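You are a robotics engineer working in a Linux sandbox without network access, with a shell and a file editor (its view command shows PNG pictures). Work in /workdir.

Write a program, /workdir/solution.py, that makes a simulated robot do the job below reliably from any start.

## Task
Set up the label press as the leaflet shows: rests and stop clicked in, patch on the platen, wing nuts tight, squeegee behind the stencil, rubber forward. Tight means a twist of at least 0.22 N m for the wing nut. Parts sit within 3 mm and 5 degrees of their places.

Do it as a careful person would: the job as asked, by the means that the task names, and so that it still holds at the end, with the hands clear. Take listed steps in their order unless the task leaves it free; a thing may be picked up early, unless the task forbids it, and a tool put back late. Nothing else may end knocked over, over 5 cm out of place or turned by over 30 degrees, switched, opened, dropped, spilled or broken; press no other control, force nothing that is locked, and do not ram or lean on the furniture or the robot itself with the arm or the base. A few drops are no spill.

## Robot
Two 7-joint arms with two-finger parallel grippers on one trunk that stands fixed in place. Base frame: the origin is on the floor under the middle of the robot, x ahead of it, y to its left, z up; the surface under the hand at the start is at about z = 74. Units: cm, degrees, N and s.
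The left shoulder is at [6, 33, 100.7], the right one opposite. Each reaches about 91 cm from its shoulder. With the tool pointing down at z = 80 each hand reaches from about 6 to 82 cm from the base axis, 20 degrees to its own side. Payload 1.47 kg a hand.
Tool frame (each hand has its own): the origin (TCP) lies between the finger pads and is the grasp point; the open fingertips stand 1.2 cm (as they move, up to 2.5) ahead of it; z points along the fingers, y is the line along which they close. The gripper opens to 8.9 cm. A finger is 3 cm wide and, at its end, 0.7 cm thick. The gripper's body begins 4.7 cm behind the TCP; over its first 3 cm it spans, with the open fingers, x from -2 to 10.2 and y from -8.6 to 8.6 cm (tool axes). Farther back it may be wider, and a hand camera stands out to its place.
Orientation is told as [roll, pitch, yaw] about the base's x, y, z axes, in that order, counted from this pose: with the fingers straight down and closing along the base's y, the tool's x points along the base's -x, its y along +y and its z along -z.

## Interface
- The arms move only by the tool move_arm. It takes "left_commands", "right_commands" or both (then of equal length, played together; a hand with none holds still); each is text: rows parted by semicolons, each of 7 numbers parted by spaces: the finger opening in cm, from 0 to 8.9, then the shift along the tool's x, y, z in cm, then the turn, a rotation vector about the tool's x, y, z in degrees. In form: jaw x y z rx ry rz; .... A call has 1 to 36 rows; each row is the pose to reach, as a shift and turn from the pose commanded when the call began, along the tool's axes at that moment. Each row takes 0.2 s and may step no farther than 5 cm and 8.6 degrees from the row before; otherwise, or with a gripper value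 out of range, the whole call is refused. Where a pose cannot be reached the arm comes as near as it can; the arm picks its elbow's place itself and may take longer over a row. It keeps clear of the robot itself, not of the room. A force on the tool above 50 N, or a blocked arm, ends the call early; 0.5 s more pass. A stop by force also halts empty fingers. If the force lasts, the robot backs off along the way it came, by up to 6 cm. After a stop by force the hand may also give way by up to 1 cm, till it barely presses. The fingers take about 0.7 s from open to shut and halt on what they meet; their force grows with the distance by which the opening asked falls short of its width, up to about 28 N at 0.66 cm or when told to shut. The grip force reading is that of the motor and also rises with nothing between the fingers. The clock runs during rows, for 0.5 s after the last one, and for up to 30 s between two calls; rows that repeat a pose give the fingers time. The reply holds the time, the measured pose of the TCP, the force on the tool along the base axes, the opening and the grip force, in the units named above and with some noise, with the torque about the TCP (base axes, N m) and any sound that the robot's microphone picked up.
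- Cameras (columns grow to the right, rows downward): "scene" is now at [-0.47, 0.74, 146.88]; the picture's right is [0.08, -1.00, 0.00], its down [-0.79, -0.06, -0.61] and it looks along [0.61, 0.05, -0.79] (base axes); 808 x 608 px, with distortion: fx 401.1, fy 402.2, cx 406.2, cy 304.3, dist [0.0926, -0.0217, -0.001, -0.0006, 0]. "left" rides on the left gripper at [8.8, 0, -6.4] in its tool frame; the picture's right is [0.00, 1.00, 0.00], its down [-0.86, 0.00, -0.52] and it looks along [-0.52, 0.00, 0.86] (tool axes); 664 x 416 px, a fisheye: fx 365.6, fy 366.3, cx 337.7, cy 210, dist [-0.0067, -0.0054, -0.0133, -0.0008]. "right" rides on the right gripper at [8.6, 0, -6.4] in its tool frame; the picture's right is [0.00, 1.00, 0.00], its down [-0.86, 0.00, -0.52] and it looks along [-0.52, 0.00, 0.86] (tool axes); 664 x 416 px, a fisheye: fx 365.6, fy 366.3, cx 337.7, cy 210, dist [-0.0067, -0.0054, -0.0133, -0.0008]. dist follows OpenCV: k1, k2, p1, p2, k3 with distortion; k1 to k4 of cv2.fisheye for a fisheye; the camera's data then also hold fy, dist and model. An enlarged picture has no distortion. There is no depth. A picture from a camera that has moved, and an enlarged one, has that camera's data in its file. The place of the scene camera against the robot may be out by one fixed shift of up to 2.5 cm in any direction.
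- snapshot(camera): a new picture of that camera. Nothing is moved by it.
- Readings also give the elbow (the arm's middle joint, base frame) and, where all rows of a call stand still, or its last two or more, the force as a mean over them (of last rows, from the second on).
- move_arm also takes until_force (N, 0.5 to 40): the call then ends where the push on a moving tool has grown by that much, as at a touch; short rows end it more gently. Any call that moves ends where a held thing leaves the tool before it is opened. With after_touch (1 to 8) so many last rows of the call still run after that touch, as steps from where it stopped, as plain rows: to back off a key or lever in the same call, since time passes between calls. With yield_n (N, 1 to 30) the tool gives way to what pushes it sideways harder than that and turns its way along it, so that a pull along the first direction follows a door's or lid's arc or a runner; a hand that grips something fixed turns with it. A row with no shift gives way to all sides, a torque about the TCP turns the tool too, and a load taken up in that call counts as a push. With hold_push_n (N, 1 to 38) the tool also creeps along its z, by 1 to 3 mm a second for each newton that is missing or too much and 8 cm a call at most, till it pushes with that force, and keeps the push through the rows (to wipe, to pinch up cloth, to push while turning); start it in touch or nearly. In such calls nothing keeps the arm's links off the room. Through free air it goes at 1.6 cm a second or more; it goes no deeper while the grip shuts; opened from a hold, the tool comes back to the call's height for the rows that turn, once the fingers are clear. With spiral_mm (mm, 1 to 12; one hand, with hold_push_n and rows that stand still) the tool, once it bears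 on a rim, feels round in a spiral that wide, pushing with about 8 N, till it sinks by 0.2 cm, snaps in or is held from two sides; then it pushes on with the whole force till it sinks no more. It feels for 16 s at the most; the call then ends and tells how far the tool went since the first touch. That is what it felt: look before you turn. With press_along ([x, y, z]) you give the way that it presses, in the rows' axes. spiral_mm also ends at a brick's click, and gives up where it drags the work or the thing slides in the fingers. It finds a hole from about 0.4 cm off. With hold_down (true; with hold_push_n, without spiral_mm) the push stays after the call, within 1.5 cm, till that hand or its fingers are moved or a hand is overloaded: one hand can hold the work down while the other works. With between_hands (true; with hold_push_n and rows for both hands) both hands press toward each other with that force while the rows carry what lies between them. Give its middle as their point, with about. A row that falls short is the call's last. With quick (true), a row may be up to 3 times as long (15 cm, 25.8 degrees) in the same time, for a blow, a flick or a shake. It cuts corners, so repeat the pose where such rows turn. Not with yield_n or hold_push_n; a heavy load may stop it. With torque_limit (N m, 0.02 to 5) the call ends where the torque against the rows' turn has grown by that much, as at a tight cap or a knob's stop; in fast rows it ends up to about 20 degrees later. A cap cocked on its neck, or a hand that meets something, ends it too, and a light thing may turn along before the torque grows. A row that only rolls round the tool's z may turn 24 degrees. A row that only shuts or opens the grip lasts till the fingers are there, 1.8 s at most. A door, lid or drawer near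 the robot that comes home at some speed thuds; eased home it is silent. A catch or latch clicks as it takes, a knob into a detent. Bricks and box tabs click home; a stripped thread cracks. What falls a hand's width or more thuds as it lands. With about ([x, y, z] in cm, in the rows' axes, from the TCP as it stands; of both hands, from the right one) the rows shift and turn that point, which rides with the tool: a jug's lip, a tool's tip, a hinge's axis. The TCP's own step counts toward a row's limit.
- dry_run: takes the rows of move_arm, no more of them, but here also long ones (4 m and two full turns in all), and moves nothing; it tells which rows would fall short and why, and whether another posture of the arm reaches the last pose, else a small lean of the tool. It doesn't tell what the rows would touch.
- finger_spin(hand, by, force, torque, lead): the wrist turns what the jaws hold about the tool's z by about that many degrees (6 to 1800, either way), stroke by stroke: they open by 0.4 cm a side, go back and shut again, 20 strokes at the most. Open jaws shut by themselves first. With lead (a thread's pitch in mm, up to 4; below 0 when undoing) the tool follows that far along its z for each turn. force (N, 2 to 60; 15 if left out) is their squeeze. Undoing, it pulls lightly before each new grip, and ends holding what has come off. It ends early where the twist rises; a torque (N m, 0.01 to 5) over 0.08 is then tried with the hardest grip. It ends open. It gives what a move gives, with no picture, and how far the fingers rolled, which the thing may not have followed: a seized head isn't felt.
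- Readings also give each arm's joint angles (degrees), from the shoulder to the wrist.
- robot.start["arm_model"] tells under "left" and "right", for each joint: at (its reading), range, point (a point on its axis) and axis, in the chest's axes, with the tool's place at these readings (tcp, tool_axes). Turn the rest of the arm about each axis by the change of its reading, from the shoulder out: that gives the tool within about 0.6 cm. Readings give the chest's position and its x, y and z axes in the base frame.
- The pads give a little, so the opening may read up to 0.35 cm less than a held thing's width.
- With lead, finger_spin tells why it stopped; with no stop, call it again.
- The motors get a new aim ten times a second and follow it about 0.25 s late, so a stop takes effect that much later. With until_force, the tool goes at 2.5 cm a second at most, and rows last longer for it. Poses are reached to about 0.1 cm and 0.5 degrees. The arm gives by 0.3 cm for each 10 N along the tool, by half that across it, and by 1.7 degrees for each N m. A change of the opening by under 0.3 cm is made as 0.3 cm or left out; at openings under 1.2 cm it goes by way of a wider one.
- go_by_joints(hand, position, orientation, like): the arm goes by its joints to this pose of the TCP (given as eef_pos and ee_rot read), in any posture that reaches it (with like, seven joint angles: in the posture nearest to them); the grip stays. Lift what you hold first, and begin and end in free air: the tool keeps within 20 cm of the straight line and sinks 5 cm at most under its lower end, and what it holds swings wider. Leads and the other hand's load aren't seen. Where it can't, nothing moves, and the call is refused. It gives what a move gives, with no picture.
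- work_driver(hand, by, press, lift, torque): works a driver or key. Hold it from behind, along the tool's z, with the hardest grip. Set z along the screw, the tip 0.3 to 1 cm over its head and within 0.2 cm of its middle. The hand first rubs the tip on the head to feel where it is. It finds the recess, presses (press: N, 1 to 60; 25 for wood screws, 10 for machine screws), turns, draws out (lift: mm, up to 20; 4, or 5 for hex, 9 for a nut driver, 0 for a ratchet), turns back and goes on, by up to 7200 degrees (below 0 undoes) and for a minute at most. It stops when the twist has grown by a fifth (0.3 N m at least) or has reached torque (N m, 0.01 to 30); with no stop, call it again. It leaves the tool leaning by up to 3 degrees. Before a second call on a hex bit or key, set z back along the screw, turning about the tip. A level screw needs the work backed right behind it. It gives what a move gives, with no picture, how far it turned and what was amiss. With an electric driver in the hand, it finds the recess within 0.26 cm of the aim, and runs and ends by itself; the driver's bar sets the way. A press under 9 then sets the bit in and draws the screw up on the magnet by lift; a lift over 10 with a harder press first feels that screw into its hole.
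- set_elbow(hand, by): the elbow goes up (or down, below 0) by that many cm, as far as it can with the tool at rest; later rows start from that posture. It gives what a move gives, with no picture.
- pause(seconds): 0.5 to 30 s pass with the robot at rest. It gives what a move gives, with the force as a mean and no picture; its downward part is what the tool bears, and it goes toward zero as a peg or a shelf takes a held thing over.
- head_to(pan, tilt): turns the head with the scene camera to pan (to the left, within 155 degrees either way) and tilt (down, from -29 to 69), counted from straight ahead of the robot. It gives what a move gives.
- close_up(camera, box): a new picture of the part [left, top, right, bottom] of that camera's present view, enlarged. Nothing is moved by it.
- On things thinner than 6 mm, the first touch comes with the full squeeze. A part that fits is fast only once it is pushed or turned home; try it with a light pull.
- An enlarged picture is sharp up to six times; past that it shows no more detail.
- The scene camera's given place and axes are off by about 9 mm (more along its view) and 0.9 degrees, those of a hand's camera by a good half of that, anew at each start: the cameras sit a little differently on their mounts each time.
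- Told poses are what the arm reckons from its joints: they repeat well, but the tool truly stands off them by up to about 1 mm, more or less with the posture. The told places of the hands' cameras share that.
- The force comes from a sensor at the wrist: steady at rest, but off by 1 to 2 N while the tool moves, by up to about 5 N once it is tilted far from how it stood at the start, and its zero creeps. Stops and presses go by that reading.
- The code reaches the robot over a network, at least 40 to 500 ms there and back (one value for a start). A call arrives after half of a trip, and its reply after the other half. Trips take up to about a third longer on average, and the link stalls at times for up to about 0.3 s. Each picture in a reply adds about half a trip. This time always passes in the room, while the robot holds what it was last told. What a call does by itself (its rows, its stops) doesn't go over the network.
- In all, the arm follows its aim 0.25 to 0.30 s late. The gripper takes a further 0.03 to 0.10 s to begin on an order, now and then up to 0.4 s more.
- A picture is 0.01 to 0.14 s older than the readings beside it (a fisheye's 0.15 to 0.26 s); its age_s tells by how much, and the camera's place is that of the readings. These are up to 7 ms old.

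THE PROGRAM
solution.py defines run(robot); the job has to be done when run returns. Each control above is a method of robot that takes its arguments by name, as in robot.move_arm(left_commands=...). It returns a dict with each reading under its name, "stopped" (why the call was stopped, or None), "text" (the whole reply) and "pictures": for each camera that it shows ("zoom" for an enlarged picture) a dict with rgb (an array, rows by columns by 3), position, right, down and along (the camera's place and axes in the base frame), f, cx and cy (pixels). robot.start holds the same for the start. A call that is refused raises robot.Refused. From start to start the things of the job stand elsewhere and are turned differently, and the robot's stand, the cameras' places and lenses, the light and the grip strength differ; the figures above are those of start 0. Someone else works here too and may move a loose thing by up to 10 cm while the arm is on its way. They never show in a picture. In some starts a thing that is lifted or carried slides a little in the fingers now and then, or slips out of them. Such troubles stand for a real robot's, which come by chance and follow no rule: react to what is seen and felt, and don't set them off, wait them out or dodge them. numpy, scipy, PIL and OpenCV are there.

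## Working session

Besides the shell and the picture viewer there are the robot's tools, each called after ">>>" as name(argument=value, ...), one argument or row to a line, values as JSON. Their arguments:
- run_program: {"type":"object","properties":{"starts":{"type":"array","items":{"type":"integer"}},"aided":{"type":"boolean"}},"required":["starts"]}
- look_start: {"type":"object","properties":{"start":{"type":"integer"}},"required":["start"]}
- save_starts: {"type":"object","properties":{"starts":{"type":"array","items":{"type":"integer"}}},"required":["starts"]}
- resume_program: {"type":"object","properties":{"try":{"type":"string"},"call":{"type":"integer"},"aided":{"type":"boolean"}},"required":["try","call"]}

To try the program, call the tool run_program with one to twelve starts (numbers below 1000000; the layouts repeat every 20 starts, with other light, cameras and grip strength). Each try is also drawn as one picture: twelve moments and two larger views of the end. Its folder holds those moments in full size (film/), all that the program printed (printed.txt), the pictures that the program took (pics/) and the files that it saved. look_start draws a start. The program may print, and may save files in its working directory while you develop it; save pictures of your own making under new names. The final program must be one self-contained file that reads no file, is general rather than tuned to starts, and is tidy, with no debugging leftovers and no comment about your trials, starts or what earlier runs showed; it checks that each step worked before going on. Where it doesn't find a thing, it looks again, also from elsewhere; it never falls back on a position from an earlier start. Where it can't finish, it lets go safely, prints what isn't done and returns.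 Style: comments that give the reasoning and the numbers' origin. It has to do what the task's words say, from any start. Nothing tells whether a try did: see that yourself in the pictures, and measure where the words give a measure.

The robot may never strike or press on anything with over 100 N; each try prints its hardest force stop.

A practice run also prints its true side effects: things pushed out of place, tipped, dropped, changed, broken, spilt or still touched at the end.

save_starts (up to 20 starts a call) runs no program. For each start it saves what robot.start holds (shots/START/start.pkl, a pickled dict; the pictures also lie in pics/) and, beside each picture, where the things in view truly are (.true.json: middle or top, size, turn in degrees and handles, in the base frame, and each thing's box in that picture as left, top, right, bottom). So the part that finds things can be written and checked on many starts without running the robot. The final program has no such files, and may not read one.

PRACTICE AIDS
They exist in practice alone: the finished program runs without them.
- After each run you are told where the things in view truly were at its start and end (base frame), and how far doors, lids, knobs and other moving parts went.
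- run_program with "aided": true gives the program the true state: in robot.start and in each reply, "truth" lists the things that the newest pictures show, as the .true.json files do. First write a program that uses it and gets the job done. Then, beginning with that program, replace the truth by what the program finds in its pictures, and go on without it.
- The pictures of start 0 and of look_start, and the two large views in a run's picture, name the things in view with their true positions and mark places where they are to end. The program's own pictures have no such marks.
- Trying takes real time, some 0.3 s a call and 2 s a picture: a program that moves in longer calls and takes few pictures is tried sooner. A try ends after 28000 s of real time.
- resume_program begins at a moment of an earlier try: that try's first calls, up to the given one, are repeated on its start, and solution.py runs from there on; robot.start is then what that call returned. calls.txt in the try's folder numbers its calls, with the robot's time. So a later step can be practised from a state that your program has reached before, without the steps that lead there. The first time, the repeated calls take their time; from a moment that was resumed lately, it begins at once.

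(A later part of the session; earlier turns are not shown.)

```bash
cd /workdir; cat src/i_handling.py
```

```text
# ---------------------------------------------------------------------------------------------
# Picking up and putting down
# ---------------------------------------------------------------------------------------------

SEATED = 0.35  # heights are known to about 0.2 cm; a part on top of its pin stands 0.7 or more higher


def frame_for(thing):
    """Half the width, in the camera's pixels, of a picture that holds the thing at close range."""
    return 272 if thing.shape.radius > 6 else 200


def loose(bench, name):
    return [thing for thing in bench.things if thing.name == name and not thing.placed]


def review(bench, thing):
    """Finds a loose thing afresh in close pictures from two sides, or seeks it elsewhere. Its
    neighbours are sought anew too, where the pictures show their places empty."""
    def has_gone(other):
        others = bench.obstacles(other)
        return (any(shown(view, other.shape, other.pose, others) > 0.9 for view in views)
                and agreement(views, KINDS[other.name], other.pose, others) < 0.2)

    views = bench.inspect(thing.middle, 21 + thing.shape.radius, 3 if bench.mishaps else 2)
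    gone = [other for name in KINDS for other in loose(bench, name)
            if other is thing or norm(other.middle - thing.middle) < 15 and has_gone(other)]
    bench.things = [other for other in bench.things if other not in gone]
    enter_finds(bench, views, sorted({other.name for other in gone}), SURE, gone)
    complete(bench, thing.name)
    return min(loose(bench, thing.name), key=lambda other: norm(other.middle - thing.middle))


def refit(bench, thing, views):
    """A thing's pose in these pictures, its score there, and the share of its edges found. A round
    one keeps its yaw."""
    kind, others = KINDS[thing.name], bench.obstacles(thing)
    is_round = is_upright(thing.pose) and not kind.restings[0][1]
    pose, share = settle(views, thing.shape, thing.pose, others, 0.2, (1, 1, 0, 0, 0, 0 if is_round else 5))
    return pose, score_of(views, kind, pose, others, share), share


def confirm(bench, thing, view):
    """Corrects a thing's pose by a picture; fails if it doesn't show about where it should."""
    pose, score, _ = refit(bench, thing, [view])
    if score < PRESENT:
        raise Trouble(f"the {thing.name} is not where it was")
    thing.pose = pose


def rise(arm, height, stride=1.0):
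    return arm.move(shift(z=height) @ arm.aim, stride)


def squeeze(arm, width):
    """Grips a thing of this width; returns whether the fingers halted on it. Asking 0.8 cm less
    gives the full force, and keeps empty fingers from swinging on down into the table."""
    stopped = arm.set_jaw(width - 0.8 if width > 2 else 0)
    return not stopped and -0.3 < arm.gap - width < 0.25


def holds(arm):
    return arm.load is not None and arm.gap > arm.width - 0.3


def check_load(arm):
    if not holds(arm):
        raise Trouble(f"the {arm.load.name} slipped out of the fingers")


def fit_in_hand(view, shape, grip, others):
    """A held thing's pose in the tool, and the share of its edges found. Flat pads leave it free
    to slide and to turn only in their own plane."""
    hand = inv(view.camera) @ view.hand
    sight = view, shape, lambda step: hand @ about_middle(shape, grip, step), others
    step, share = align([sight], [0.3, 0.1, 0.3, 0.5, 2, 0.5], 0.15)
    return about_middle(shape, grip, step), share


def reach_round(bench, thing, arm, tool, width):
    """Brings open fingers down round a thing. Where the grasp needs all the depth there is, they
    feel for the ground, and then leave room for the way their tips swing down as they shut."""
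    arm.set_jaw(opening_at(bench, thing, tool, width)[1])
    arm.home_in(drawn_up(tool, 3))
    if arm.move(tool, 0.3, until_force=4):
        raise Trouble(f"the fingers met something on their way round the {thing.name}")
    if bench.room(hand_shape(round(width, 1)), tool, thing, 0.1) < 0.08:
        touched = arm.move(drawn_up(tool, -0.6), 0.1, until_force=3)
        arm.move(drawn_up(arm.pose, fingertip(width) - fingertip(arm.gap) + 0.06) if touched else tool, 0.2)


def pick(bench, thing, arm, grasp):
    view = bench.look_from(arm, drawn_up(thing.pose @ grasp.pose, HOVER), frame_for(thing))
    confirm(bench, thing, view)
    tool = thing.pose @ grasp.pose
    reach_round(bench, thing, arm, tool, grasp.width)
    if not squeeze(arm, grasp.width):
        raise Trouble(f"the fingers shut to {arm.gap} cm where the {thing.name} was")
    x, _, z = (inv(tool) @ arm.pose)[:3, 3]  # across the pads, their closing has centred it
    grip = inv(grasp.pose @ shift(x, 0, z))
    arm.seen, share = fit_in_hand(arm.look(frame_for(thing)), thing.shape, grip, bench.obstacles(thing))
    if share < 0.45 or norm(carry(arm.seen, thing.shape.middle) - carry(grip, thing.shape.middle)) > 1:
        raise Trouble(f"the {thing.name} doesn't sit in the fingers as it should")
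    arm.load, arm.grip, arm.width = thing, grip, arm.gap
    if rise(arm, 1.5, 0.3) or rise(arm, HOVER - 1.5):
        raise Trouble(f"the {thing.name} did not come up")
    check_load(arm)


def watch_load(arm):
    """Takes a picture, and follows the load if it has slid in the fingers, most likely downward.

    Rounded edges make a fit err along the sight line by up to 0.5 cm, but much alike in each
    picture; so only the change since the grasp counts, and only beyond its scatter of 0.2 cm.
    """
    check_load(arm)
    shape, view = arm.load.shape, arm.look(frame_for(arm.load))
    down = -arm.pose[2, :3] * (1, 0, 1)
    fits = [(*fit_in_hand(view, shape, shift(*down * slide) @ arm.seen, []), slide)
            for slide in (0, 0.35, 0.7, 1.05, 1.4)]
    seen, share, _ = max(fits, key=lambda fit: fit[1] - 0.04 * fit[2])
    if share < 0.45:
        raise Trouble(f"the {arm.load.name} has turned in the fingers")
    if shape.radius < 4:  # a small thing's distance is so unsure that it is taken to have only sunk
        before, now = carry(arm.seen, shape.middle), carry(seen, shape.middle)
        ways = np.array([unit(now - EYE), down])
        astray, _ = np.linalg.solve(ways @ ways.T + 0.02 * np.eye(2), ways @ (now - before))
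        seen = shift(*-astray * ways[0]) @ seen
    if norm(carry(seen, shape.corners) - carry(arm.seen, shape.corners), axis=1).mean() > 0.2:
        arm.grip, arm.seen = seen @ inv(arm.seen) @ arm.grip, seen
    return view


def measure_press(bench, arm, view):
    """Where the press lies to this arm in this posture: tool poses are off by up to 1 mm."""
    plate = hinged(bench.plate_angle)
    others = [(thing.shape, thing.pose) for thing in bench.things if thing.placed]
    others += [(arm.load.shape, view.hand @ arm.grip)] if arm.load else []
    back, middle = inv(view.camera), arm.press @ shift(x=-10)

    def press(step):
        return middle @ shift(*step[:2]) @ turn(z=step[2]) @ shift(x=10)

    sights = [(view, PRESS, lambda step: back @ press(step), others + [(PLATE, arm.press @ plate)]),
              (view, PLATE, lambda step: back @ press(step) @ plate, others)]
    return press(align(sights, [0.1, 0.1, 0.2], 0.12)[0])


def lower(arm, goal, beyond=0.4):
    """Lowers the load straight down till it meets something; returns how far over the goal it is."""
    height = (goal @ inv(arm.grip))[2, 3]
    arm.move(shift(z=height - beyond - arm.pose[2, 3]) @ arm.aim, 0.15, until_force=4)
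    return arm.pose[2, 3] - height


def seat(arm, goal, entry):
    """Puts the load on its pins or in its hole, which it first meets entry over the goal. There
    is only 0.5 mm of play, so it often lands on the rim and has to feel its way in."""
    for _ in range(2):
        arm.home_in(shift(z=entry + 0.5) @ goal @ inv(arm.grip))
        over = lower(arm, goal)
        if over > SEATED and holds(arm):
            arm.rows([np.zeros(6)] * 3, hold_push_n=8, spiral_mm=4,
                     press_along=(-arm.pose[2, :3]).round(4).tolist())
            over = lower(arm, goal)
        if over <= SEATED or not holds(arm):  # if it has slipped out here, it may have fallen right
            return
        rise(arm, entry + 2 - over, 0.4)
        watch_load(arm)
    raise Trouble(f"the {arm.load.name} stays {over:.1f} cm over its place")


def seat_between_ribs(arm, goal):
    """The platen's ribs are 3.5 mm high and leave the patch under 2 mm of play to each side; where
    it lands on one, it is tried a little to the left and to the right."""
    for aside in (0, 0.15, -0.15, 0.3, -0.3):
        arm.home_in(shift(z=0.9) @ goal @ shift(y=aside) @ inv(arm.grip))
        if lower(arm, goal) < 0.22 or not holds(arm):
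            return
    raise Trouble("the patch does not get between the ribs")


def let_go(arm, pose):
    """Opens the fingers by 3 mm a side, which fits in anywhere, and draws them up off the thing."""
    arm.load.pose, arm.load = pose, None
    arm.set_jaw(arm.width + 0.6)
    rise(arm, HOVER)


def put_down(bench, arm, goal, resting):
    """Sets the load down on the table, or back in its holder."""
    bench.travel(arm, shift(z=4) @ goal @ inv(arm.grip))
    grip = arm.grip
    with contextlib.suppress(Trouble):  # however it has turned, it is lowered till it touches
        watch_load(arm)
    check_load(arm)
    if slant_of(goal @ inv(arm.grip)) > 70:  # to right it, the wrist would come down on the table
        arm.grip = grip
    seat(arm, goal, 1.2)
    let_go(arm, resting)


def handiest(bench, arms, tools):
    """Of these arms and tool poses, the pair that has reach and room with the least strain."""
    def strain(option):
        arm, tool = option
        joints = arm.posture(tool)
        if joints is None or bench.room(hand_shape(OPEN), shift(z=HOVER) @ tool) < 1:
            return np.inf
        return max(70 - joints[3], 0) + abs(joints[6] - arm.joints[6]) / 10 + max(abs(joints[6]) - 140, 0)

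    best = min(itertools.product(arms, tools), key=strain, default=None)
    if best is None or strain(best) == np.inf:
        raise Trouble("no hand has the reach and the room for it")
    return best


def drag_clear(bench, thing):
    """Shut fingertips bear on a thing that no grasp suits and draw it 4 cm toward more room, and
    toward the middle of the arms' reach. If it leans on another, it falls flat on the way."""
    def rate(way):
        rooms = [min(room_between(thing.shape, shift(*way * part) @ thing.pose, *wall, 2.5) for wall in walls)
                 for part in (0.25, 0.5, 0.75, 1)]
        return sum(rooms) + 10 * min(*rooms, 0) + 0.1 * way @ unit((45, 0, 0) - thing.middle * (1, 1, 0))

    if thing.name in ("rest", "stop") and is_upright(thing.pose):  # it would take its holder along
        raise Trouble(f"no grasp gets the {thing.name} out of its hole")
    heights = carry(thing.pose, thing.shape.corners)[:, 2]
    walls = [(Shape([solid], step=0.5), pose) for shape, pose in bench.obstacles(thing)
             for solid in shape.solids if carry(pose, solid)[:, 2].max() > heights.min() + 0.4]
    way = max(circle(4, 0), key=rate)
    tools = [shift(*thing.middle[:2], heights.max() + fingertip(0)) @ turn(z=yaw) @ DOWN for yaw in ANY_YAW]
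    arm, tool = handiest(bench, bench.arms, [
        tool for tool in tools
        if all(bench.room(hand_shape(0), shift(*way * part) @ tool, thing) > 0.1 for part in (0, 0.5, 1))])
    bench.travel(arm, shift(z=HOVER) @ tool)
    arm.set_jaw(0)
    arm.home_in(shift(z=1) @ tool)
    if arm.move(shift(z=heights.min() - heights.max()) @ tool, 0.15, until_force=3):
        arm.move(shift(*way) @ arm.pose, 0.4, hold_push_n=4, until_force=12)
        thing.pose = shift(*(arm.pose - tool)[:2, 3]) @ thing.pose
    rise(arm, HOVER)


def fetch(bench, name, goals, height):
    """Picks up a thing of this name in a grasp that suits one of the goals, by way of stopovers
    where need be. Returns the arm and that goal."""
    complete(bench, name)
    thing = min(loose(bench, name),
                key=lambda thing: (not is_upright(thing.pose), norm(thing.middle - goals[0][:3, 3])))
    for _ in range(6):
        thing = review(bench, thing)
        planner = Planner(bench, thing, goals, height)
        misses = sum(norm(goal[:2, 3] - thing.middle[:2]) < 2.5 for _, goal in bench.mishaps)
        direct = misses != 3 and planner.direct(thing.pose)
        if direct:
            pick(bench, thing, direct.arm, direct.grasp)
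            return direct.arm, direct.goal
        stopover = misses != 3 and planner.stopover()
        if stopover:
            (_, arm, grasp, goal), resting = stopover
            pick(bench, thing, arm, grasp)
            put_down(bench, arm, goal, resting)
        else:  # also after three misses at one spot: it may not lie as it seems to
            drag_clear(bench, thing)
    raise Trouble(f"the {name} would not come to lie fit for its grasp")


def withdraw(bench, arm):
    """After trouble: puts back what the hand holds, and leaves it empty and clear of the work."""
    if holds(arm):
        try:
            put_down(bench, arm, arm.load.pose, arm.load.pose)
        except (Trouble, arm.robot.Refused):
            if holds(arm):
                lower(arm, shift(z=bench.level - lowest(arm.load.shape, arm.pose @ arm.grip))
                      @ arm.pose @ arm.grip)
                let_go(arm, arm.pose @ arm.grip)
    if arm.load:  # lost: it is sought first under the place where that happened
        shape, pose = arm.load.shape, arm.pose @ arm.grip
        floor = support(bench, carry(pose, [shape.middle]))[0]
        arm.load.pose, arm.load = shift(z=floor - lowest(shape, pose)) @ pose, None
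    if bench.tool_room(arm, arm.pose) < 2:
        arm.set_jaw(max(arm.jaw, arm.gap + 0.6))
        rise(arm, HOVER)
    if slant_of(arm.pose) > 45:  # the wrist may be too cramped for any other way than up and upright
        axis = unit(np.cross(arm.pose[:3, 2], (0, 0, -1)))
        point = shift(*arm.pose[:3, 3])
        arm.move(shift(z=12) @ point @ turn(*axis * slant_of(arm.pose)) @ inv(point) @ arm.pose)
```

```bash
cd /workdir; cat src/j_steps.py src/k_run.py; cat dev/hooks.py
```

```text
# ---------------------------------------------------------------------------------------------
# The leaflet's steps
# ---------------------------------------------------------------------------------------------

def fold_plate(bench):
    """Shut fingers push the plate down along its arc, between the studs and 1 cm from its edge.
    They touch it with their near edge, so their middle goes 0.6 cm farther back."""
    def tool(angle, start, off=0.0):
        point = carry(bench.press @ hinged(angle), (-4.6, 0, PLATE_TOP + off))
        return shift(*point + 0.6 * bench.press[:3, 0] + (0, 0, fingertip(0)) - start[:3, 3]) @ start

    angle = bench.plate_angle
    arm, start = handiest(bench, bench.arms, [tool(angle, bench.press @ turn(z=yaw) @ DOWN, 1)
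                                              for yaw in (90, 270)])
    bench.travel(arm, shift(z=HOVER) @ start)
    arm.set_jaw(0)
    if not arm.move(start, 1.0, until_force=6):
        arm.move(tool(angle, start), 0.2, until_force=6)
        for part in np.array_split(np.arange(angle, -4, -2.5), 2):
            arm.play([tool(max(step, -2), start) for step in part], until_force=25)
    rise(arm, 7)
    arm.set_jaw(OPEN)
    measure_plate(bench, [arm.look()])
    if abs(bench.plate_angle) > 3:
        measure_plate(bench, bench.inspect(carry(bench.press, (-3, 0, PLATE_TOP)), 25))
    if abs(bench.plate_angle) > 3:
        raise Trouble(f"the hinge plate stands at {bench.plate_angle:.0f} degrees")
    bench.plate_angle = 0.0


def bring(bench, name, place, yaws, entry):
    """Fetches a part and seats it at a place on the press. Returns the arm and the part's pose."""
    goals = [bench.press @ shift(*place) @ turn(z=yaw) for yaw in yaws]
    arm, goal = fetch(bench, name, goals, entry + 2)
    if name == "nut":  # with the wrist wound back, for a long first turn
        goal = wound(arm, carry(goal @ inv(arm.grip), (0, 0, 0)), WOUND_BACK) @ arm.grip
    bench.travel(arm, shift(z=entry + 2) @ goal @ inv(arm.grip))
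    goal = measure_press(bench, arm, watch_load(arm)) @ inv(bench.press) @ goal
    bench.listen()
    if name == "patch":
        seat_between_ribs(arm, goal)
    else:
        seat(arm, goal, entry)
    return arm, goal


def shows_in_place(bench, part, views):
    """Whether a part shows at its pose, with a margin on the task's 3 mm and 5 degrees. Pins,
    studs and ribs leave less play than that, so where they hold it only a gross miss is believed.
    Two thirds or more of its edges fit where it is seated, about half where it rides on a pin."""
    pose, score, share = refit(bench, part, views)
    miss = inv(part.pose) @ pose
    allowed = {"patch": (0.22, 0.45), "squeegee": 0.21}.get(part.name, 0.45)
    return (score > PRESENT and share > 0.57
            and norm(miss[:2, 3] / allowed) < 1 and norm(turn_of(miss)) < 3)


def fallen_into_place(bench, part):
    """Whether the part, lost near its place or not to be seen elsewhere, lies just there."""
    lost = sorted(loose(bench, part.name), key=lambda thing: norm(thing.middle - part.middle))
    lost = [thing for thing in lost[:1] if norm(thing.middle - part.middle) < 8]
    if not lost and not missing(bench, part.name):
        return False
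    views, known = bench.inspect(part.middle, 21 + part.shape.radius, 3), bench.things
    bench.things = [thing for thing in known if thing not in lost]
    if shows_in_place(bench, part, views):
        return True
    bench.things = known
    return False


def lay(bench, name, place, yaws, entry):
    """Puts a part at its place. It is entered exactly there, so that the millimetre by which the
    two arms disagree doesn't narrow the room that is reckoned for the later parts."""
    part = Thing(name, bench.press @ shift(*place))
    if not (bench.mishaps and fallen_into_place(bench, part)):
        arm, goal = bring(bench, name, place, yaws, entry)
        laid = arm.load
        let_go(arm, goal)
        arm.set_jaw(OPEN)
        if not (shows_in_place(bench, laid, [arm.look(frame_for(laid))]) or shows_in_place(
                bench, laid, bench.inspect(laid.middle, 21 + laid.shape.radius, 3, arm))):
            raise Trouble(f"the {name} doesn't show at its place")
        bench.things.remove(laid)
    part.placed = True
    bench.things.append(part)
    return part


def press_home(bench, arm):
    """Pushes harder by steps till it snaps. The arm bends sideways under load, which would jam the
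    peg, so the tool gives way. A held push ends at 38 N; 0.45 cm more make the 45 N it may take."""
    for push in (8, 14, 20, 26, 32, 38):
        if bench.heard("snap") or arm.rows([np.zeros(6)] * 10, hold_push_n=push, yield_n=1):
            break
    else:
        if not bench.heard("snap"):
            arm.rows([(0, 0, depth, 0, 0, 0) for depth in (0.15, 0.3, 0.45, 0.45)])
    arm.rows([np.zeros(6)] * 10, hold_push_n=1, yield_n=1)


def click_in(bench, name, socket):
    """A peg drops in to 1 mm short of home; shut fingers then press on its top."""
    peg = lay(bench, name, (*socket, 0.7), ANY_YAW, 1.1)
    arm = bench.errand[0]
    top = carry(arm.press, (*socket, 0.7 + peg.shape.corners[:, 2].max() + fingertip(0)))
    arm, tool = handiest(bench, [arm], [arm.upright(top, twist) for twist in range(30, 331, 30)])
    peg.placed = False
    bench.travel(arm, shift(z=3) @ tool)
    arm.set_jaw(0)
    arm.home_in(shift(z=1) @ tool)
    touched = arm.move(shift(z=-0.5) @ tool, 0.15, until_force=4)
    if touched and abs(arm.pose[2, 3] - tool[2, 3]) < SEATED:
        press_home(bench, arm)
        peg.placed = bench.heard("snap")
    rise(arm, HOVER)
    if not peg.placed:
        raise Trouble(f"the {name} did not click in")


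# ---------------------------------------------------------------------------------------------
# The wing nuts
# ---------------------------------------------------------------------------------------------

WING_SPAN, WING_THICKNESS = [grasp[0] for grasp in GRASPS["nut"]]
NUT_GRIP = GRASPS["nut"][0][1][2] + fingertip(WING_SPAN)  # the TCP's height over the nut's foot
THREAD_START, BAR_TOP = 7.8, 7.1  # a nut slips 0.7 cm over the stud's tip before its thread takes
PITCH = 0.125  # M8
TIGHT = 0.38  # N m: the task's 0.22, plus the 0.15 by which a reading may chatter
WOUND_BACK, WOUND_UP = 30, 320  # the wrist's range for clockwise turns


def wound(arm, point, progress):
    """The tool pointing down at a point, with the wrist this far through a clockwise turn."""
    return arm.upright(point, 180 + arm.sign * (progress - 180))


def progress_of(arm):
    start = wound(arm, arm.pose[:3, 3], 0)
    return turn_of(inv(start) @ arm.pose)[2] % 360


def roll(arm, angle, step, **options):
    """Turns the tool about its own axis, clockwise from above, in rows of at most this step."""
    angles = np.linspace(0, angle, int(abs(angle) / step) + 2)[1:]
    return arm.rows([(0, 0, 0, 0, 0, angle) for angle in angles], **options)


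def start_nut(bench, stud):
    """Sets a nut on a stud and gives it a first turn under a light push; a pull tells that the
    thread has taken. Returns with the nut in the fingers."""
    arm, _ = bring(bench, "nut", (*stud, THREAD_START), ANY_YAW, STUD_TOP - THREAD_START)
    check_load(arm)
    for _ in range(2):
        roll(arm, (WOUND_UP - WOUND_BACK) / 2, 12, hold_push_n=4, torque_limit=0.15)
    height = arm.pose[2, 3]
    arm.move(shift(z=0.8) @ arm.aim, 0.08, until_force=7)
    check_load(arm)
    if arm.pose[2, 3] - height > 0.2:
        rise(arm, 3)
        raise Trouble("the nut's thread did not take")
    nut, arm.load = arm.load, None
    nut.pose, nut.placed = arm.pose @ arm.grip, True
    nut.pose[2, 3] = arm.press[2, 3] + THREAD_START - PITCH * (progress_of(arm) - WOUND_BACK) / 360
    return arm, nut


def regrip(bench, arm, nut):
    """Takes the nut anew by its wing tips, with the wrist wound back as far as they allow."""
    x, y, z = nut.pose[:3, 3]
    point = x, y, max(z, arm.press[2, 3] + BAR_TOP) + NUT_GRIP
    progress = progress_of(arm)
    arm.set_jaw(WING_SPAN + 1.2)
    if progress - 180 > WOUND_BACK:
        roll(arm, -180, 22.6)
    arm.home_in(wound(arm, point, progress_of(arm)))
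    if not squeeze(arm, WING_SPAN):
        raise Trouble(f"the fingers shut to {arm.gap} cm on the nut's wings")


def find_wings(bench, nut):
    """Sees how a nut stands on its stud, and brings open fingers round its wing tips."""
    views, others = bench.inspect(nut.middle, 23), bench.obstacles(nut)
    poses = [settle(views, nut.shape, nut.pose @ turn(z=yaw), others, 0.15, (0.1, 0.1, 0.1, 0, 0, 10))[0]
             for yaw in range(0, 180, 15)]
    pose = max(poses, key=lambda pose: agreement(views, KINDS["nut"], pose, others))
    if agreement(views, KINDS["nut"], pose, others) < 0.3:
        raise Trouble("the nut doesn't show on its stud")
    nut.pose = pose
    arm, tool = handiest(bench, [views[0].arm], [shift(z=NUT_GRIP) @ pose @ turn(z=yaw) @ DOWN
                                                 for yaw in (0, 180)])
    bench.travel(arm, shift(z=HOVER) @ tool)
    arm.set_jaw(WING_SPAN + 1.2)
    if arm.move(tool, 0.3, until_force=4):
        raise Trouble("the fingers met something on their way round the nut")
    return arm


def run_down(bench, arm, nut):
    """Screws a nut down by half turns till it bears; slowly at the end, so as to stop there."""
    for _ in range(18):  # 0.7 cm of thread make 11 half turns
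        regrip(bench, arm, nut)
        before, over = progress_of(arm), nut.pose[2, 3] - arm.press[2, 3] - BAR_TOP
        stopped = roll(arm, WOUND_UP - before, 15 if over > 0.2 else 6, torque_limit=0.08)
        turned = progress_of(arm) - before
        nut.pose = nut.pose @ shift(z=-PITCH * turned / 360) @ turn(z=-turned)
        over -= PITCH * turned / 360
        if stopped and (over < 0.1 or over < 0.4 and turned < 25):  # a stop on the way may be chatter
            return
    raise Trouble("the nut does not come to bear on the bar")


def tighten(bench, arm, nut):
    """Takes the wings by their faces, over the stud's tip: there the pads' whole width is the
    lever. Turns in small steps till two readings in a row, which chatter, show the twist."""
    point = (*nut.pose[:2, 3], arm.press[2, 3] + STUD_TOP + 0.2 + fingertip(WING_THICKNESS))
    progress = progress_of(arm)
    arm.set_jaw(WING_SPAN + 1.2)
    arm.move(wound(arm, point, progress), 1.0)
    roll(arm, -90 if progress - 90 > WOUND_BACK else 90, 22.6)
    unloaded, twists = arm.torque[2], [0.0]
    if not squeeze(arm, WING_THICKNESS):
        raise Trouble(f"the fingers shut to {arm.gap} cm on the nut's wings")
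    while min(twists[-2:]) < TIGHT and len(twists) < 35 and not bench.heard("crack"):
        arm.rows([(0, 0, 0, 0, 0, 2)] * 3)
        twists.append(arm.torque[2] - unloaded)
    arm.set_jaw(WING_SPAN + 1.2)
    rise(arm, HOVER)
    if min(twists[-2:]) < TIGHT:
        raise Trouble(f"the nut's twist came to only {max(twists):.2f} N m")


def fasten(bench, stud):
    """Screws a nut onto a stud, or goes on with the one that is already on it."""
    place = carry(bench.press, (*stud, BAR_TOP))
    started = [thing for thing in bench.things
               if thing.name == "nut" and thing.placed and norm(thing.middle - place) < 3]
    arm, nut = (find_wings(bench, started[0]), started[0]) if started else start_nut(bench, stud)
    run_down(bench, arm, nut)
    tighten(bench, arm, nut)


# ---------------------------------------------------------------------------------------------
# The job
# ---------------------------------------------------------------------------------------------

def clear_hands(bench):
    for arm in bench.arms:
        bench.park(arm)


# In the leaflet's order. A part's row: its name, its place in the press's frame, the yaws it may
# have there, and how far over its place it first meets a pin, a stud or a rim.
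STEPS = [
    ("find the press and its parts", take_stock),
    ("fold the hinge plate down", fold_plate),
    ("click in the left rest", click_in, "rest", RED_SOCKETS[0]),
    ("click in the right rest", click_in, "rest", RED_SOCKETS[1]),
    ("click in the stop", click_in, "stop", YELLOW_SOCKET),
    ("put the platen on its pins", lay, "platen", (-15.1, 0, BOARD_TOP), (0, 180), 1.3),
    ("lay the patch on the platen", lay, "patch", (-15.1, 0, 3.6), (0, 180), 0.35),
    ("put a spacer on the right stud", lay, "spacer", (*STUDS[0], PLATE_TOP), ANY_YAW, 5.0),
    ("put a spacer on the left stud", lay, "spacer", (*STUDS[1], PLATE_TOP), ANY_YAW, 5.0),
    ("put the screen on the studs", lay, "screen", (-11.95, 0, 4.3), (0,), 4.2),
    ("put the clamp bar on the studs", lay, "bar", (-4.0, 0, 6.1), (0, 180), 2.4),
    ("tighten a wing nut on the right stud", fasten, STUDS[0]),
    ("tighten a wing nut on the left stud", fasten, STUDS[1]),
    ("lay the squeegee behind the stencil", lay, "squeegee", (-9.2, 0, 4.45), (0,), 2.7),
    ("take the hands clear", clear_hands),
]
TRIES = 7


def attempt(bench, failures, title, step, *arguments):
    """Runs a step till it works, freeing the hands after each failure; returns whether it did."""
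    bench.mishaps = []
    bench.listen()
    for _ in range(TRIES):
        try:
            step(bench, *arguments)
            return True
        except failures as failure:
            print(f"{title}: {failure}")
            bench.mishaps.append(bench.errand)
        for arm in bench.arms:
            with contextlib.suppress(*failures):
                withdraw(bench, arm)
    return False


def run(robot):
    bench, failures = Bench(robot), (Trouble, robot.Refused)
    for index, step in enumerate(STEPS):
        if not attempt(bench, failures, *step):
            with contextlib.suppress(*failures):
                clear_hands(bench)
            print("Not done: " + "; ".join(title for title, *_ in STEPS[index:]))
            return
    print("The press is set up.")


# ===== dev hooks =====
import types, sys, pickle, time, traceback
np.set_printoptions(precision=2, suppress=True, linewidth=220)
_LOG = None; _N = [0]; _VIEWS = []; _TRUTH = {}; _B = [None]
_KIND={'white platen':'platen','black patch':'patch','orange spacer':'spacer','violet label screen':'screen','clamp bar':'bar','label squeegee':'squeegee','red screen rest':'rest','yellow side stop':'stop','wing nut':'nut','stop holder':'holder','patch rest':'patch rest'}
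def log(*a):
    print(*a, file=_LOG, flush=True)
def _rel(p):
    b=_B[0]
    return carry(inv(b.press), p) if b is not None and b.press is not None else p
class _Robot:
    def __init__(s, r): s._r=r; s.start=r.start; s.Refused=r.Refused
    def __getattr__(s, name):
        f=getattr(s._r, name)
        def g(**kw):
            _N[0]+=1
            try: r=f(**kw)
            except s.Refused as e: log('  #%d REFUSED'%_N[0], name, e); raise
            if name=='close_up':
                s.truth=r.get('truth',[]); return r
            side=kw.get('hand') or ('left' if 'left_commands' in kw else 'right' if 'right_commands' in kw else None)
            if side is None: return r
            opts={k:v for k,v in kw.items() if not k.endswith('commands') and k not in('hand','position','orientation','like')}
            rows=kw.get(side+'_commands','').split(';')
            extra={k:v for k,v in r.items() if not k.startswith(('left_','right_','chest','head')) and 'joints allow' not in k and not k.startswith('stopped') and k not in('stopped','text','time_s','pictures','truth') and v}
            odd=[l for l in r['text'].split('\n') if l.strip() and not any(l.startswith(k) for k in r) and l.strip() not in str(r['stopped'])]
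            if odd: extra['TEXT']=odd
            log('  #%d'%_N[0], '%.0fs'%r['time_s'], name[:4], side[0], len(rows), 'jaw',rows[0].split()[:1], opts or '', _rel(np.array(r[side+'_eef_pos'])), r[side+'_ee_rot'], 'F',r[side+'_contact_force'],'M',r[side+'_wrist_torque'],'gap',r[side+'_finger_gap'], 'q357',np.array(r[side+'_joint angles'])[[2,4,6]].round(), 'STOP '+str(r['stopped']) if r['stopped'] else '', extra or '')
            return r
        return g
_init=Bench.__init__
def _U(x):
    if isinstance(x,tuple) and x[0]=='A': return np.array(x[1])
    if isinstance(x,dict): return {k:_U(v) for k,v in x.items()}
    return [_U(v) for v in x] if isinstance(x,list) else x
def _i(s, robot):
    st=_U(globals().get('_STATE'))
    if st: robot.start={'arm_model':st['model'],'chest position':st['chest'],**robot.start}; _N[0]=st['call']
    pickle.dump({k:robot.start[k] for k in('arm_model','chest position')},open('start.pkl','wb'))
    _init(s, robot); _B[0]=s
    if st:
        for a in s.arms: d=st['arms'][a.side]; a.mount,a.table_tones,a.press=d['mount'],np.float32(d['tones']),d['press']; a.jaw=round(min(a.gap,OPEN),1)
        d=st['bench']; s.level,s.press,s.leaflet,s.plate_angle=d['level'],d['press'],d['leaflet'],d['plate']
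        for n,p,pl in d['things']: s.things.append(Thing(n,p)); s.things[-1].placed=pl
Bench.__init__=_i
_look=Arm.look
def _l(s, half=220):
    v=_look(s, half); v.n=_N[0]; v.truth=s.robot.truth; b=_B[0]
    _VIEWS.append(dict(n=v.n, side=s.side, pose=s.pose.copy(), gap=s.gap, mount=s.mount.copy(), tones=s.table_tones, press=s.press, truth=v.truth, told=v.told, f=v.focal, centre=v.centre, grip=s.grip if s.load else None, load=s.load.name if s.load else None,
        bench=dict(level=b.level, press=b.press, leaflet=b.leaflet, plate=b.plate_angle, things=[(t.name,t.pose.copy(),t.placed) for t in b.things])))
    pickle.dump(_VIEWS, open('views.pkl','wb')); log('  #%d picture'%v.n, s.side[0]); return v
Arm.look=_l
def _true(view, name, pose):
    c=carry(pose, SHAPES[name].middle); e=[e for e in view.truth if _KIND.get(e['name'])==name]
    if not e: return ''
    e=min(e, key=lambda e: norm(c-e['centre'])); return 'vs truth %s tilt %s'%(c-e['centre'], e['tilt'])
def _six(T): return np.r_[T[:3,3], turn_of(T)]
def _wrap(name, after=None, before=None):
    f=globals()[name]
    def g(*a, **k):
        x=before(*a, **k) if before else None
        r=f(*a, **k)
        if after: after(x, r, *a, **k)
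        return r
    globals()[name]=g
_wrap('finds', lambda x,r,b,views,name,e: log(' finds',name,[(round(float(s),2),*_rel(carry(T,SHAPES[name].middle)).round(1).tolist(),'up' if is_upright(T) else 'side') for s,T in sorted(r,key=lambda f:-f[0])[:4]], _true(views[-1],name,max(r,key=lambda f:f[0])[1]) if r and views else ''))
_wrap('calibrate', lambda x,r,b,arm,v: log(' calib',arm.side,_six(arm.mount),_six(arm.press)))
_wrap('measure_plate', lambda x,r,b,v: log(' plate',b.plate_angle))
_wrap('confirm', lambda x,r,b,t,v: log(' confirm',t.name,_six(inv(x)@t.pose),_true(v,t.name,t.pose),'score %.2f'%(0.7*agreement([v],KINDS[t.name],t.pose,b.obstacles(t))+.3*settle([v],t.shape,t.pose,b.obstacles(t),.03)[1])), lambda b,t,v: t.pose.copy())
_F=[]
_wrap('fit_in_hand', lambda x,r,v,sh,g,o: _F.append((round(float(r[1]),2),*(carry(r[0],sh.middle)-carry(g,sh.middle)).round(2).tolist())))
def _pk(x,r,b,t,arm,g): log(' inhand',_F[-1]); _F.clear()
_wrap('pick',_pk)
def _wl(x,r,arm): log(' watch',arm.load.name,'fits',[f[0] for f in _F[-5:]],'first',_F[-5][1:],'APPLIED %s'%_six(inv(x)@arm.grip) if arm.grip is not x else '',_true(r,arm.load.name,r.hand@arm.grip)); _F.clear()
_wrap('watch_load',_wl,lambda arm: arm.grip)
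_wrap('refit',lambda x,r,b,t,V: sys._getframe(2).f_code.co_name=='shows_in_place' and log('CHECK',t.name,len(V),'score %.2f share %.2f'%r[1:],'miss',_six(inv(t.pose)@r[0])[[0,1,5]],'fit',_true(V[-1],t.name,r[0]),'goal',_true(V[-1],t.name,t.pose)) if V else 0)
_wrap('measure_press', lambda x,r,b,arm,v: log(' press',_six(inv(x)@r),'abs',r[:3,3]), lambda b,arm,v: arm.press.copy())
_wrap('pick', None, lambda b,t,arm,g: log('PICK',t.name,arm.side,'cost',g.cost,'width',g.width,_rel(t.middle)))
_wrap('lower', lambda x,r,*a,**k: log(' lower left %.2f'%r))
_tinit=Trouble.__init__
def _ti(s,*a): _tinit(s,*a); log('TROUBLE',*a,_F or ''); _F.clear()
Trouble.__init__=_ti
_run=run
def run(robot):
    global _LOG
    _LOG=open('log.txt','w'); t=time.process_time()
    try: _run(_Robot(robot))
    except Exception: log(traceback.format_exc()); print(traceback.format_exc()[-300:])
    import resource; log('cpu %.0f'%(time.process_time()-t),'MB',resource.getrusage(0).ru_maxrss//1024)
```

```bash
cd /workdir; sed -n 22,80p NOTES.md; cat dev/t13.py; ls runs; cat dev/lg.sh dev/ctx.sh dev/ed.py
```

```text
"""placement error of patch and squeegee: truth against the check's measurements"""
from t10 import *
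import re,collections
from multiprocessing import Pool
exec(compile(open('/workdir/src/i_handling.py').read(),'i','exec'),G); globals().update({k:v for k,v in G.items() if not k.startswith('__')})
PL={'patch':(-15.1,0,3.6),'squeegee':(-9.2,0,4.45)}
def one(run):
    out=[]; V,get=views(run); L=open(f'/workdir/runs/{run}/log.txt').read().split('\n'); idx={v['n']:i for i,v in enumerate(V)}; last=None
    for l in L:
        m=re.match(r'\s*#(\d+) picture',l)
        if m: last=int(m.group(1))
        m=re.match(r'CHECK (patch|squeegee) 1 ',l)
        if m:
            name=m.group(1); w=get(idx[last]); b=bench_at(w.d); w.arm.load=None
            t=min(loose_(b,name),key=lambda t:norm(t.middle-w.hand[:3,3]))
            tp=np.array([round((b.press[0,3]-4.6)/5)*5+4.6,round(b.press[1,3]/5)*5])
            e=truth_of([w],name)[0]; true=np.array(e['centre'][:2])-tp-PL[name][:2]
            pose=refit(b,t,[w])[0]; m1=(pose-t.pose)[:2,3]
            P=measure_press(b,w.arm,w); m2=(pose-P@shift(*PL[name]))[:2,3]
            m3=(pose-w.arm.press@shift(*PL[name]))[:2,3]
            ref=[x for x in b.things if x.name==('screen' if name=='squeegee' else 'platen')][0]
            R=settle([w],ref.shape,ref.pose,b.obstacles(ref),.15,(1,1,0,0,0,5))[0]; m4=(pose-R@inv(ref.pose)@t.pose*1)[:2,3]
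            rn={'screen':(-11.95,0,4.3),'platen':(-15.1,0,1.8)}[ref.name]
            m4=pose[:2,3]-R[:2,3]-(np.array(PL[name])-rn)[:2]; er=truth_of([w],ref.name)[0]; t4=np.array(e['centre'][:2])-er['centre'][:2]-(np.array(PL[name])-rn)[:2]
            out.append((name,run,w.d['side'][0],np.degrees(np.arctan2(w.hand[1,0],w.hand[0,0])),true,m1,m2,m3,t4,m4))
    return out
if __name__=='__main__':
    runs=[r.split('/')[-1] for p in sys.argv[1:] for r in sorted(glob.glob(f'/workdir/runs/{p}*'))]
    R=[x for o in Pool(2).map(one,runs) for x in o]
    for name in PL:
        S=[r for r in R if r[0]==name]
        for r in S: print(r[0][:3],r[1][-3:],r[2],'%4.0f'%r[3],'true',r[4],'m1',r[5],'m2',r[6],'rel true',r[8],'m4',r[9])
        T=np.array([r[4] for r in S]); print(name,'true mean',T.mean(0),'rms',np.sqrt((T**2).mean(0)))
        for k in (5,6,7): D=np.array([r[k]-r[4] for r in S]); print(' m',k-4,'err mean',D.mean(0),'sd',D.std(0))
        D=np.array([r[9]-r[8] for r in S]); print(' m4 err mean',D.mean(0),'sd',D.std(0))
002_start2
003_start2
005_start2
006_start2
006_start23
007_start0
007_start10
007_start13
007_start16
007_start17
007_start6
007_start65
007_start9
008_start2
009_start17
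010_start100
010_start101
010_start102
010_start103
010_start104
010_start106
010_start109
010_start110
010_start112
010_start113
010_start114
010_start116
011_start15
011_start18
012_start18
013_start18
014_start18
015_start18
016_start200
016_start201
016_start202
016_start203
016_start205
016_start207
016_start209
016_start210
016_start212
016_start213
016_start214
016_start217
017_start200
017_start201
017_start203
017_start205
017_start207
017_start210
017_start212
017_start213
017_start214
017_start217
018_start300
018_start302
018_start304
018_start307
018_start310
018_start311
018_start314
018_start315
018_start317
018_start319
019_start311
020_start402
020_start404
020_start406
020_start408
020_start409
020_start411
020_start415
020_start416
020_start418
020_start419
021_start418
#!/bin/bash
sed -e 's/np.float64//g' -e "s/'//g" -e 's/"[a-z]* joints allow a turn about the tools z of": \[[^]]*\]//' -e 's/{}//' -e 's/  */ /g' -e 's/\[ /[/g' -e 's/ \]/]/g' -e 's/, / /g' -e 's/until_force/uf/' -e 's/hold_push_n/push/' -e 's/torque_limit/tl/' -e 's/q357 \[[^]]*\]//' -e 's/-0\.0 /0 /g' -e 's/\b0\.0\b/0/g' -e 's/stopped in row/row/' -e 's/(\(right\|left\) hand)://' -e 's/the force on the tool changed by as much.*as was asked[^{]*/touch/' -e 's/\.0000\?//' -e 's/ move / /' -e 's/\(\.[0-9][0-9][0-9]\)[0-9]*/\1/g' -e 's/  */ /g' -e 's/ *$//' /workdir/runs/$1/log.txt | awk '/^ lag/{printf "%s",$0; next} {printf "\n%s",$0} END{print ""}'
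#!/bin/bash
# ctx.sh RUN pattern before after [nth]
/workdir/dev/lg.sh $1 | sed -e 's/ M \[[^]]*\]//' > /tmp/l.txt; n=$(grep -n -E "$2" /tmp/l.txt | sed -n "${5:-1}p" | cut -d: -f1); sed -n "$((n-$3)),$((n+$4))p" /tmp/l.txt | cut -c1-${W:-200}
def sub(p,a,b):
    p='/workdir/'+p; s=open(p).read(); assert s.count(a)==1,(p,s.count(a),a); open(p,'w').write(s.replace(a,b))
```

```bash
cd /workdir/dev; timeout 550 python t13.py 020 2>&1 | tail -40
```

```text
pat 402 r   90 true [-0.  0.] m1 [-0.07  0.09] m2 [-0.08  0.08] rel true [0. 0.] m4 [-0.1   0.02]
pat 404 r   90 true [-0.  0.] m1 [0.04 0.03] m2 [0.08 0.15] rel true [ 0.  -0.1] m4 [-0.01 -0.  ]
pat 406 r   90 true [-0.  0.] m1 [0.08 0.08] m2 [0.07 0.08] rel true [ 0.  -0.1] m4 [0.08 0.02]
pat 408 r   90 true [-0.  0.] m1 [-0.06  0.07] m2 [-0.07  0.06] rel true [0. 0.] m4 [-0.11  0.01]
pat 409 r   90 true [-0.  -0.1] m1 [-0.05  0.08] m2 [-0.05  0.06] rel true [-0.1 -0.1] m4 [-0.11  0.02]
pat 411 r   90 true [-0.  0.] m1 [0.1  0.11] m2 [0.09 0.07] rel true [0. 0.] m4 [0.11 0.04]
pat 415 r   90 true [-0.1  0. ] m1 [-0.1   0.13] m2 [-0.12  0.1 ] rel true [-0.1  0. ] m4 [-0.16  0.15]
pat 416 r   91 true [-0.2 -0.1] m1 [-0.01  0.1 ] m2 [-0.18  0.04] rel true [-0.2 -0.1] m4 [-0.23 -0.  ]
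pat 418 r   90 true [ 0.1 -0.1] m1 [0.13 0.02] m2 [0.14 0.02] rel true [ 0.1 -0.1] m4 [ 0.17 -0.02]
pat 419 r   90 true [0.2 0.1] m1 [0.22 0.11] m2 [0.23 0.08] rel true [0.1 0.1] m4 [0.15 0.05]
patch true mean [-0.   -0.02] rms [0.1  0.06]
 m 1 err mean [0.03 0.1 ] sd [0.08 0.05]
 m 2 err mean [0.01 0.09] sd [0.06 0.05]
 m 3 err mean [0.03 0.11] sd [0.06 0.06]
 m4 err mean [-0.    0.07] sd [0.07 0.06]
squ 404 r  -90 true [-0.  0.] m1 [-0.06 -0.  ] m2 [-0.04  0.  ] rel true [-0.05  0.  ] m4 [-0.08  0.05]
squ 406 r   90 true [0.1 0.2] m1 [0.05 0.2 ] m2 [0.02 0.18] rel true [0.05 0.2 ] m4 [0.01 0.23]
squ 408 r   90 true [-0.  0.] m1 [0.02 0.07] m2 [0.02 0.04] rel true [-0.05  0.1 ] m4 [0.01 0.1 ]
squ 409 r   90 true [0.1 0.1] m1 [0.1  0.14] m2 [0.12 0.17] rel true [0.05 0.1 ] m4 [0.06 0.16]
squ 411 r   90 true [0.1 0. ] m1 [ 0.07 -0.  ] m2 [0.06 0.03] rel true [0.05 0.  ] m4 [0.01 0.01]
squ 415 r   90 true [-0.   0.1] m1 [-0.06  0.18] m2 [-0.06  0.16] rel true [-0.05  0.1 ] m4 [-0.08  0.2 ]
squ 416 l  -90 true [-0.2  0. ] m1 [-0.2   0.01] m2 [-0.2 -0. ] rel true [-0.15  0.  ] m4 [-0.11  0.02]
squ 419 r  -90 true [-0.1 -0.1] m1 [-0.12 -0.16] m2 [-0.11 -0.17] rel true [-0.15 -0.1 ] m4 [-0.14 -0.13]
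squeegee true mean [-0.    0.04] rms [0.1  0.09]
 m 1 err mean [-0.02  0.02] sd [0.03 0.04]
 m 2 err mean [-0.03  0.01] sd [0.03 0.04]
 m 3 err mean [0.02 0.03] sd [0.04 0.05]
 m4 err mean [-0.    0.03] sd [0.04 0.04]
```

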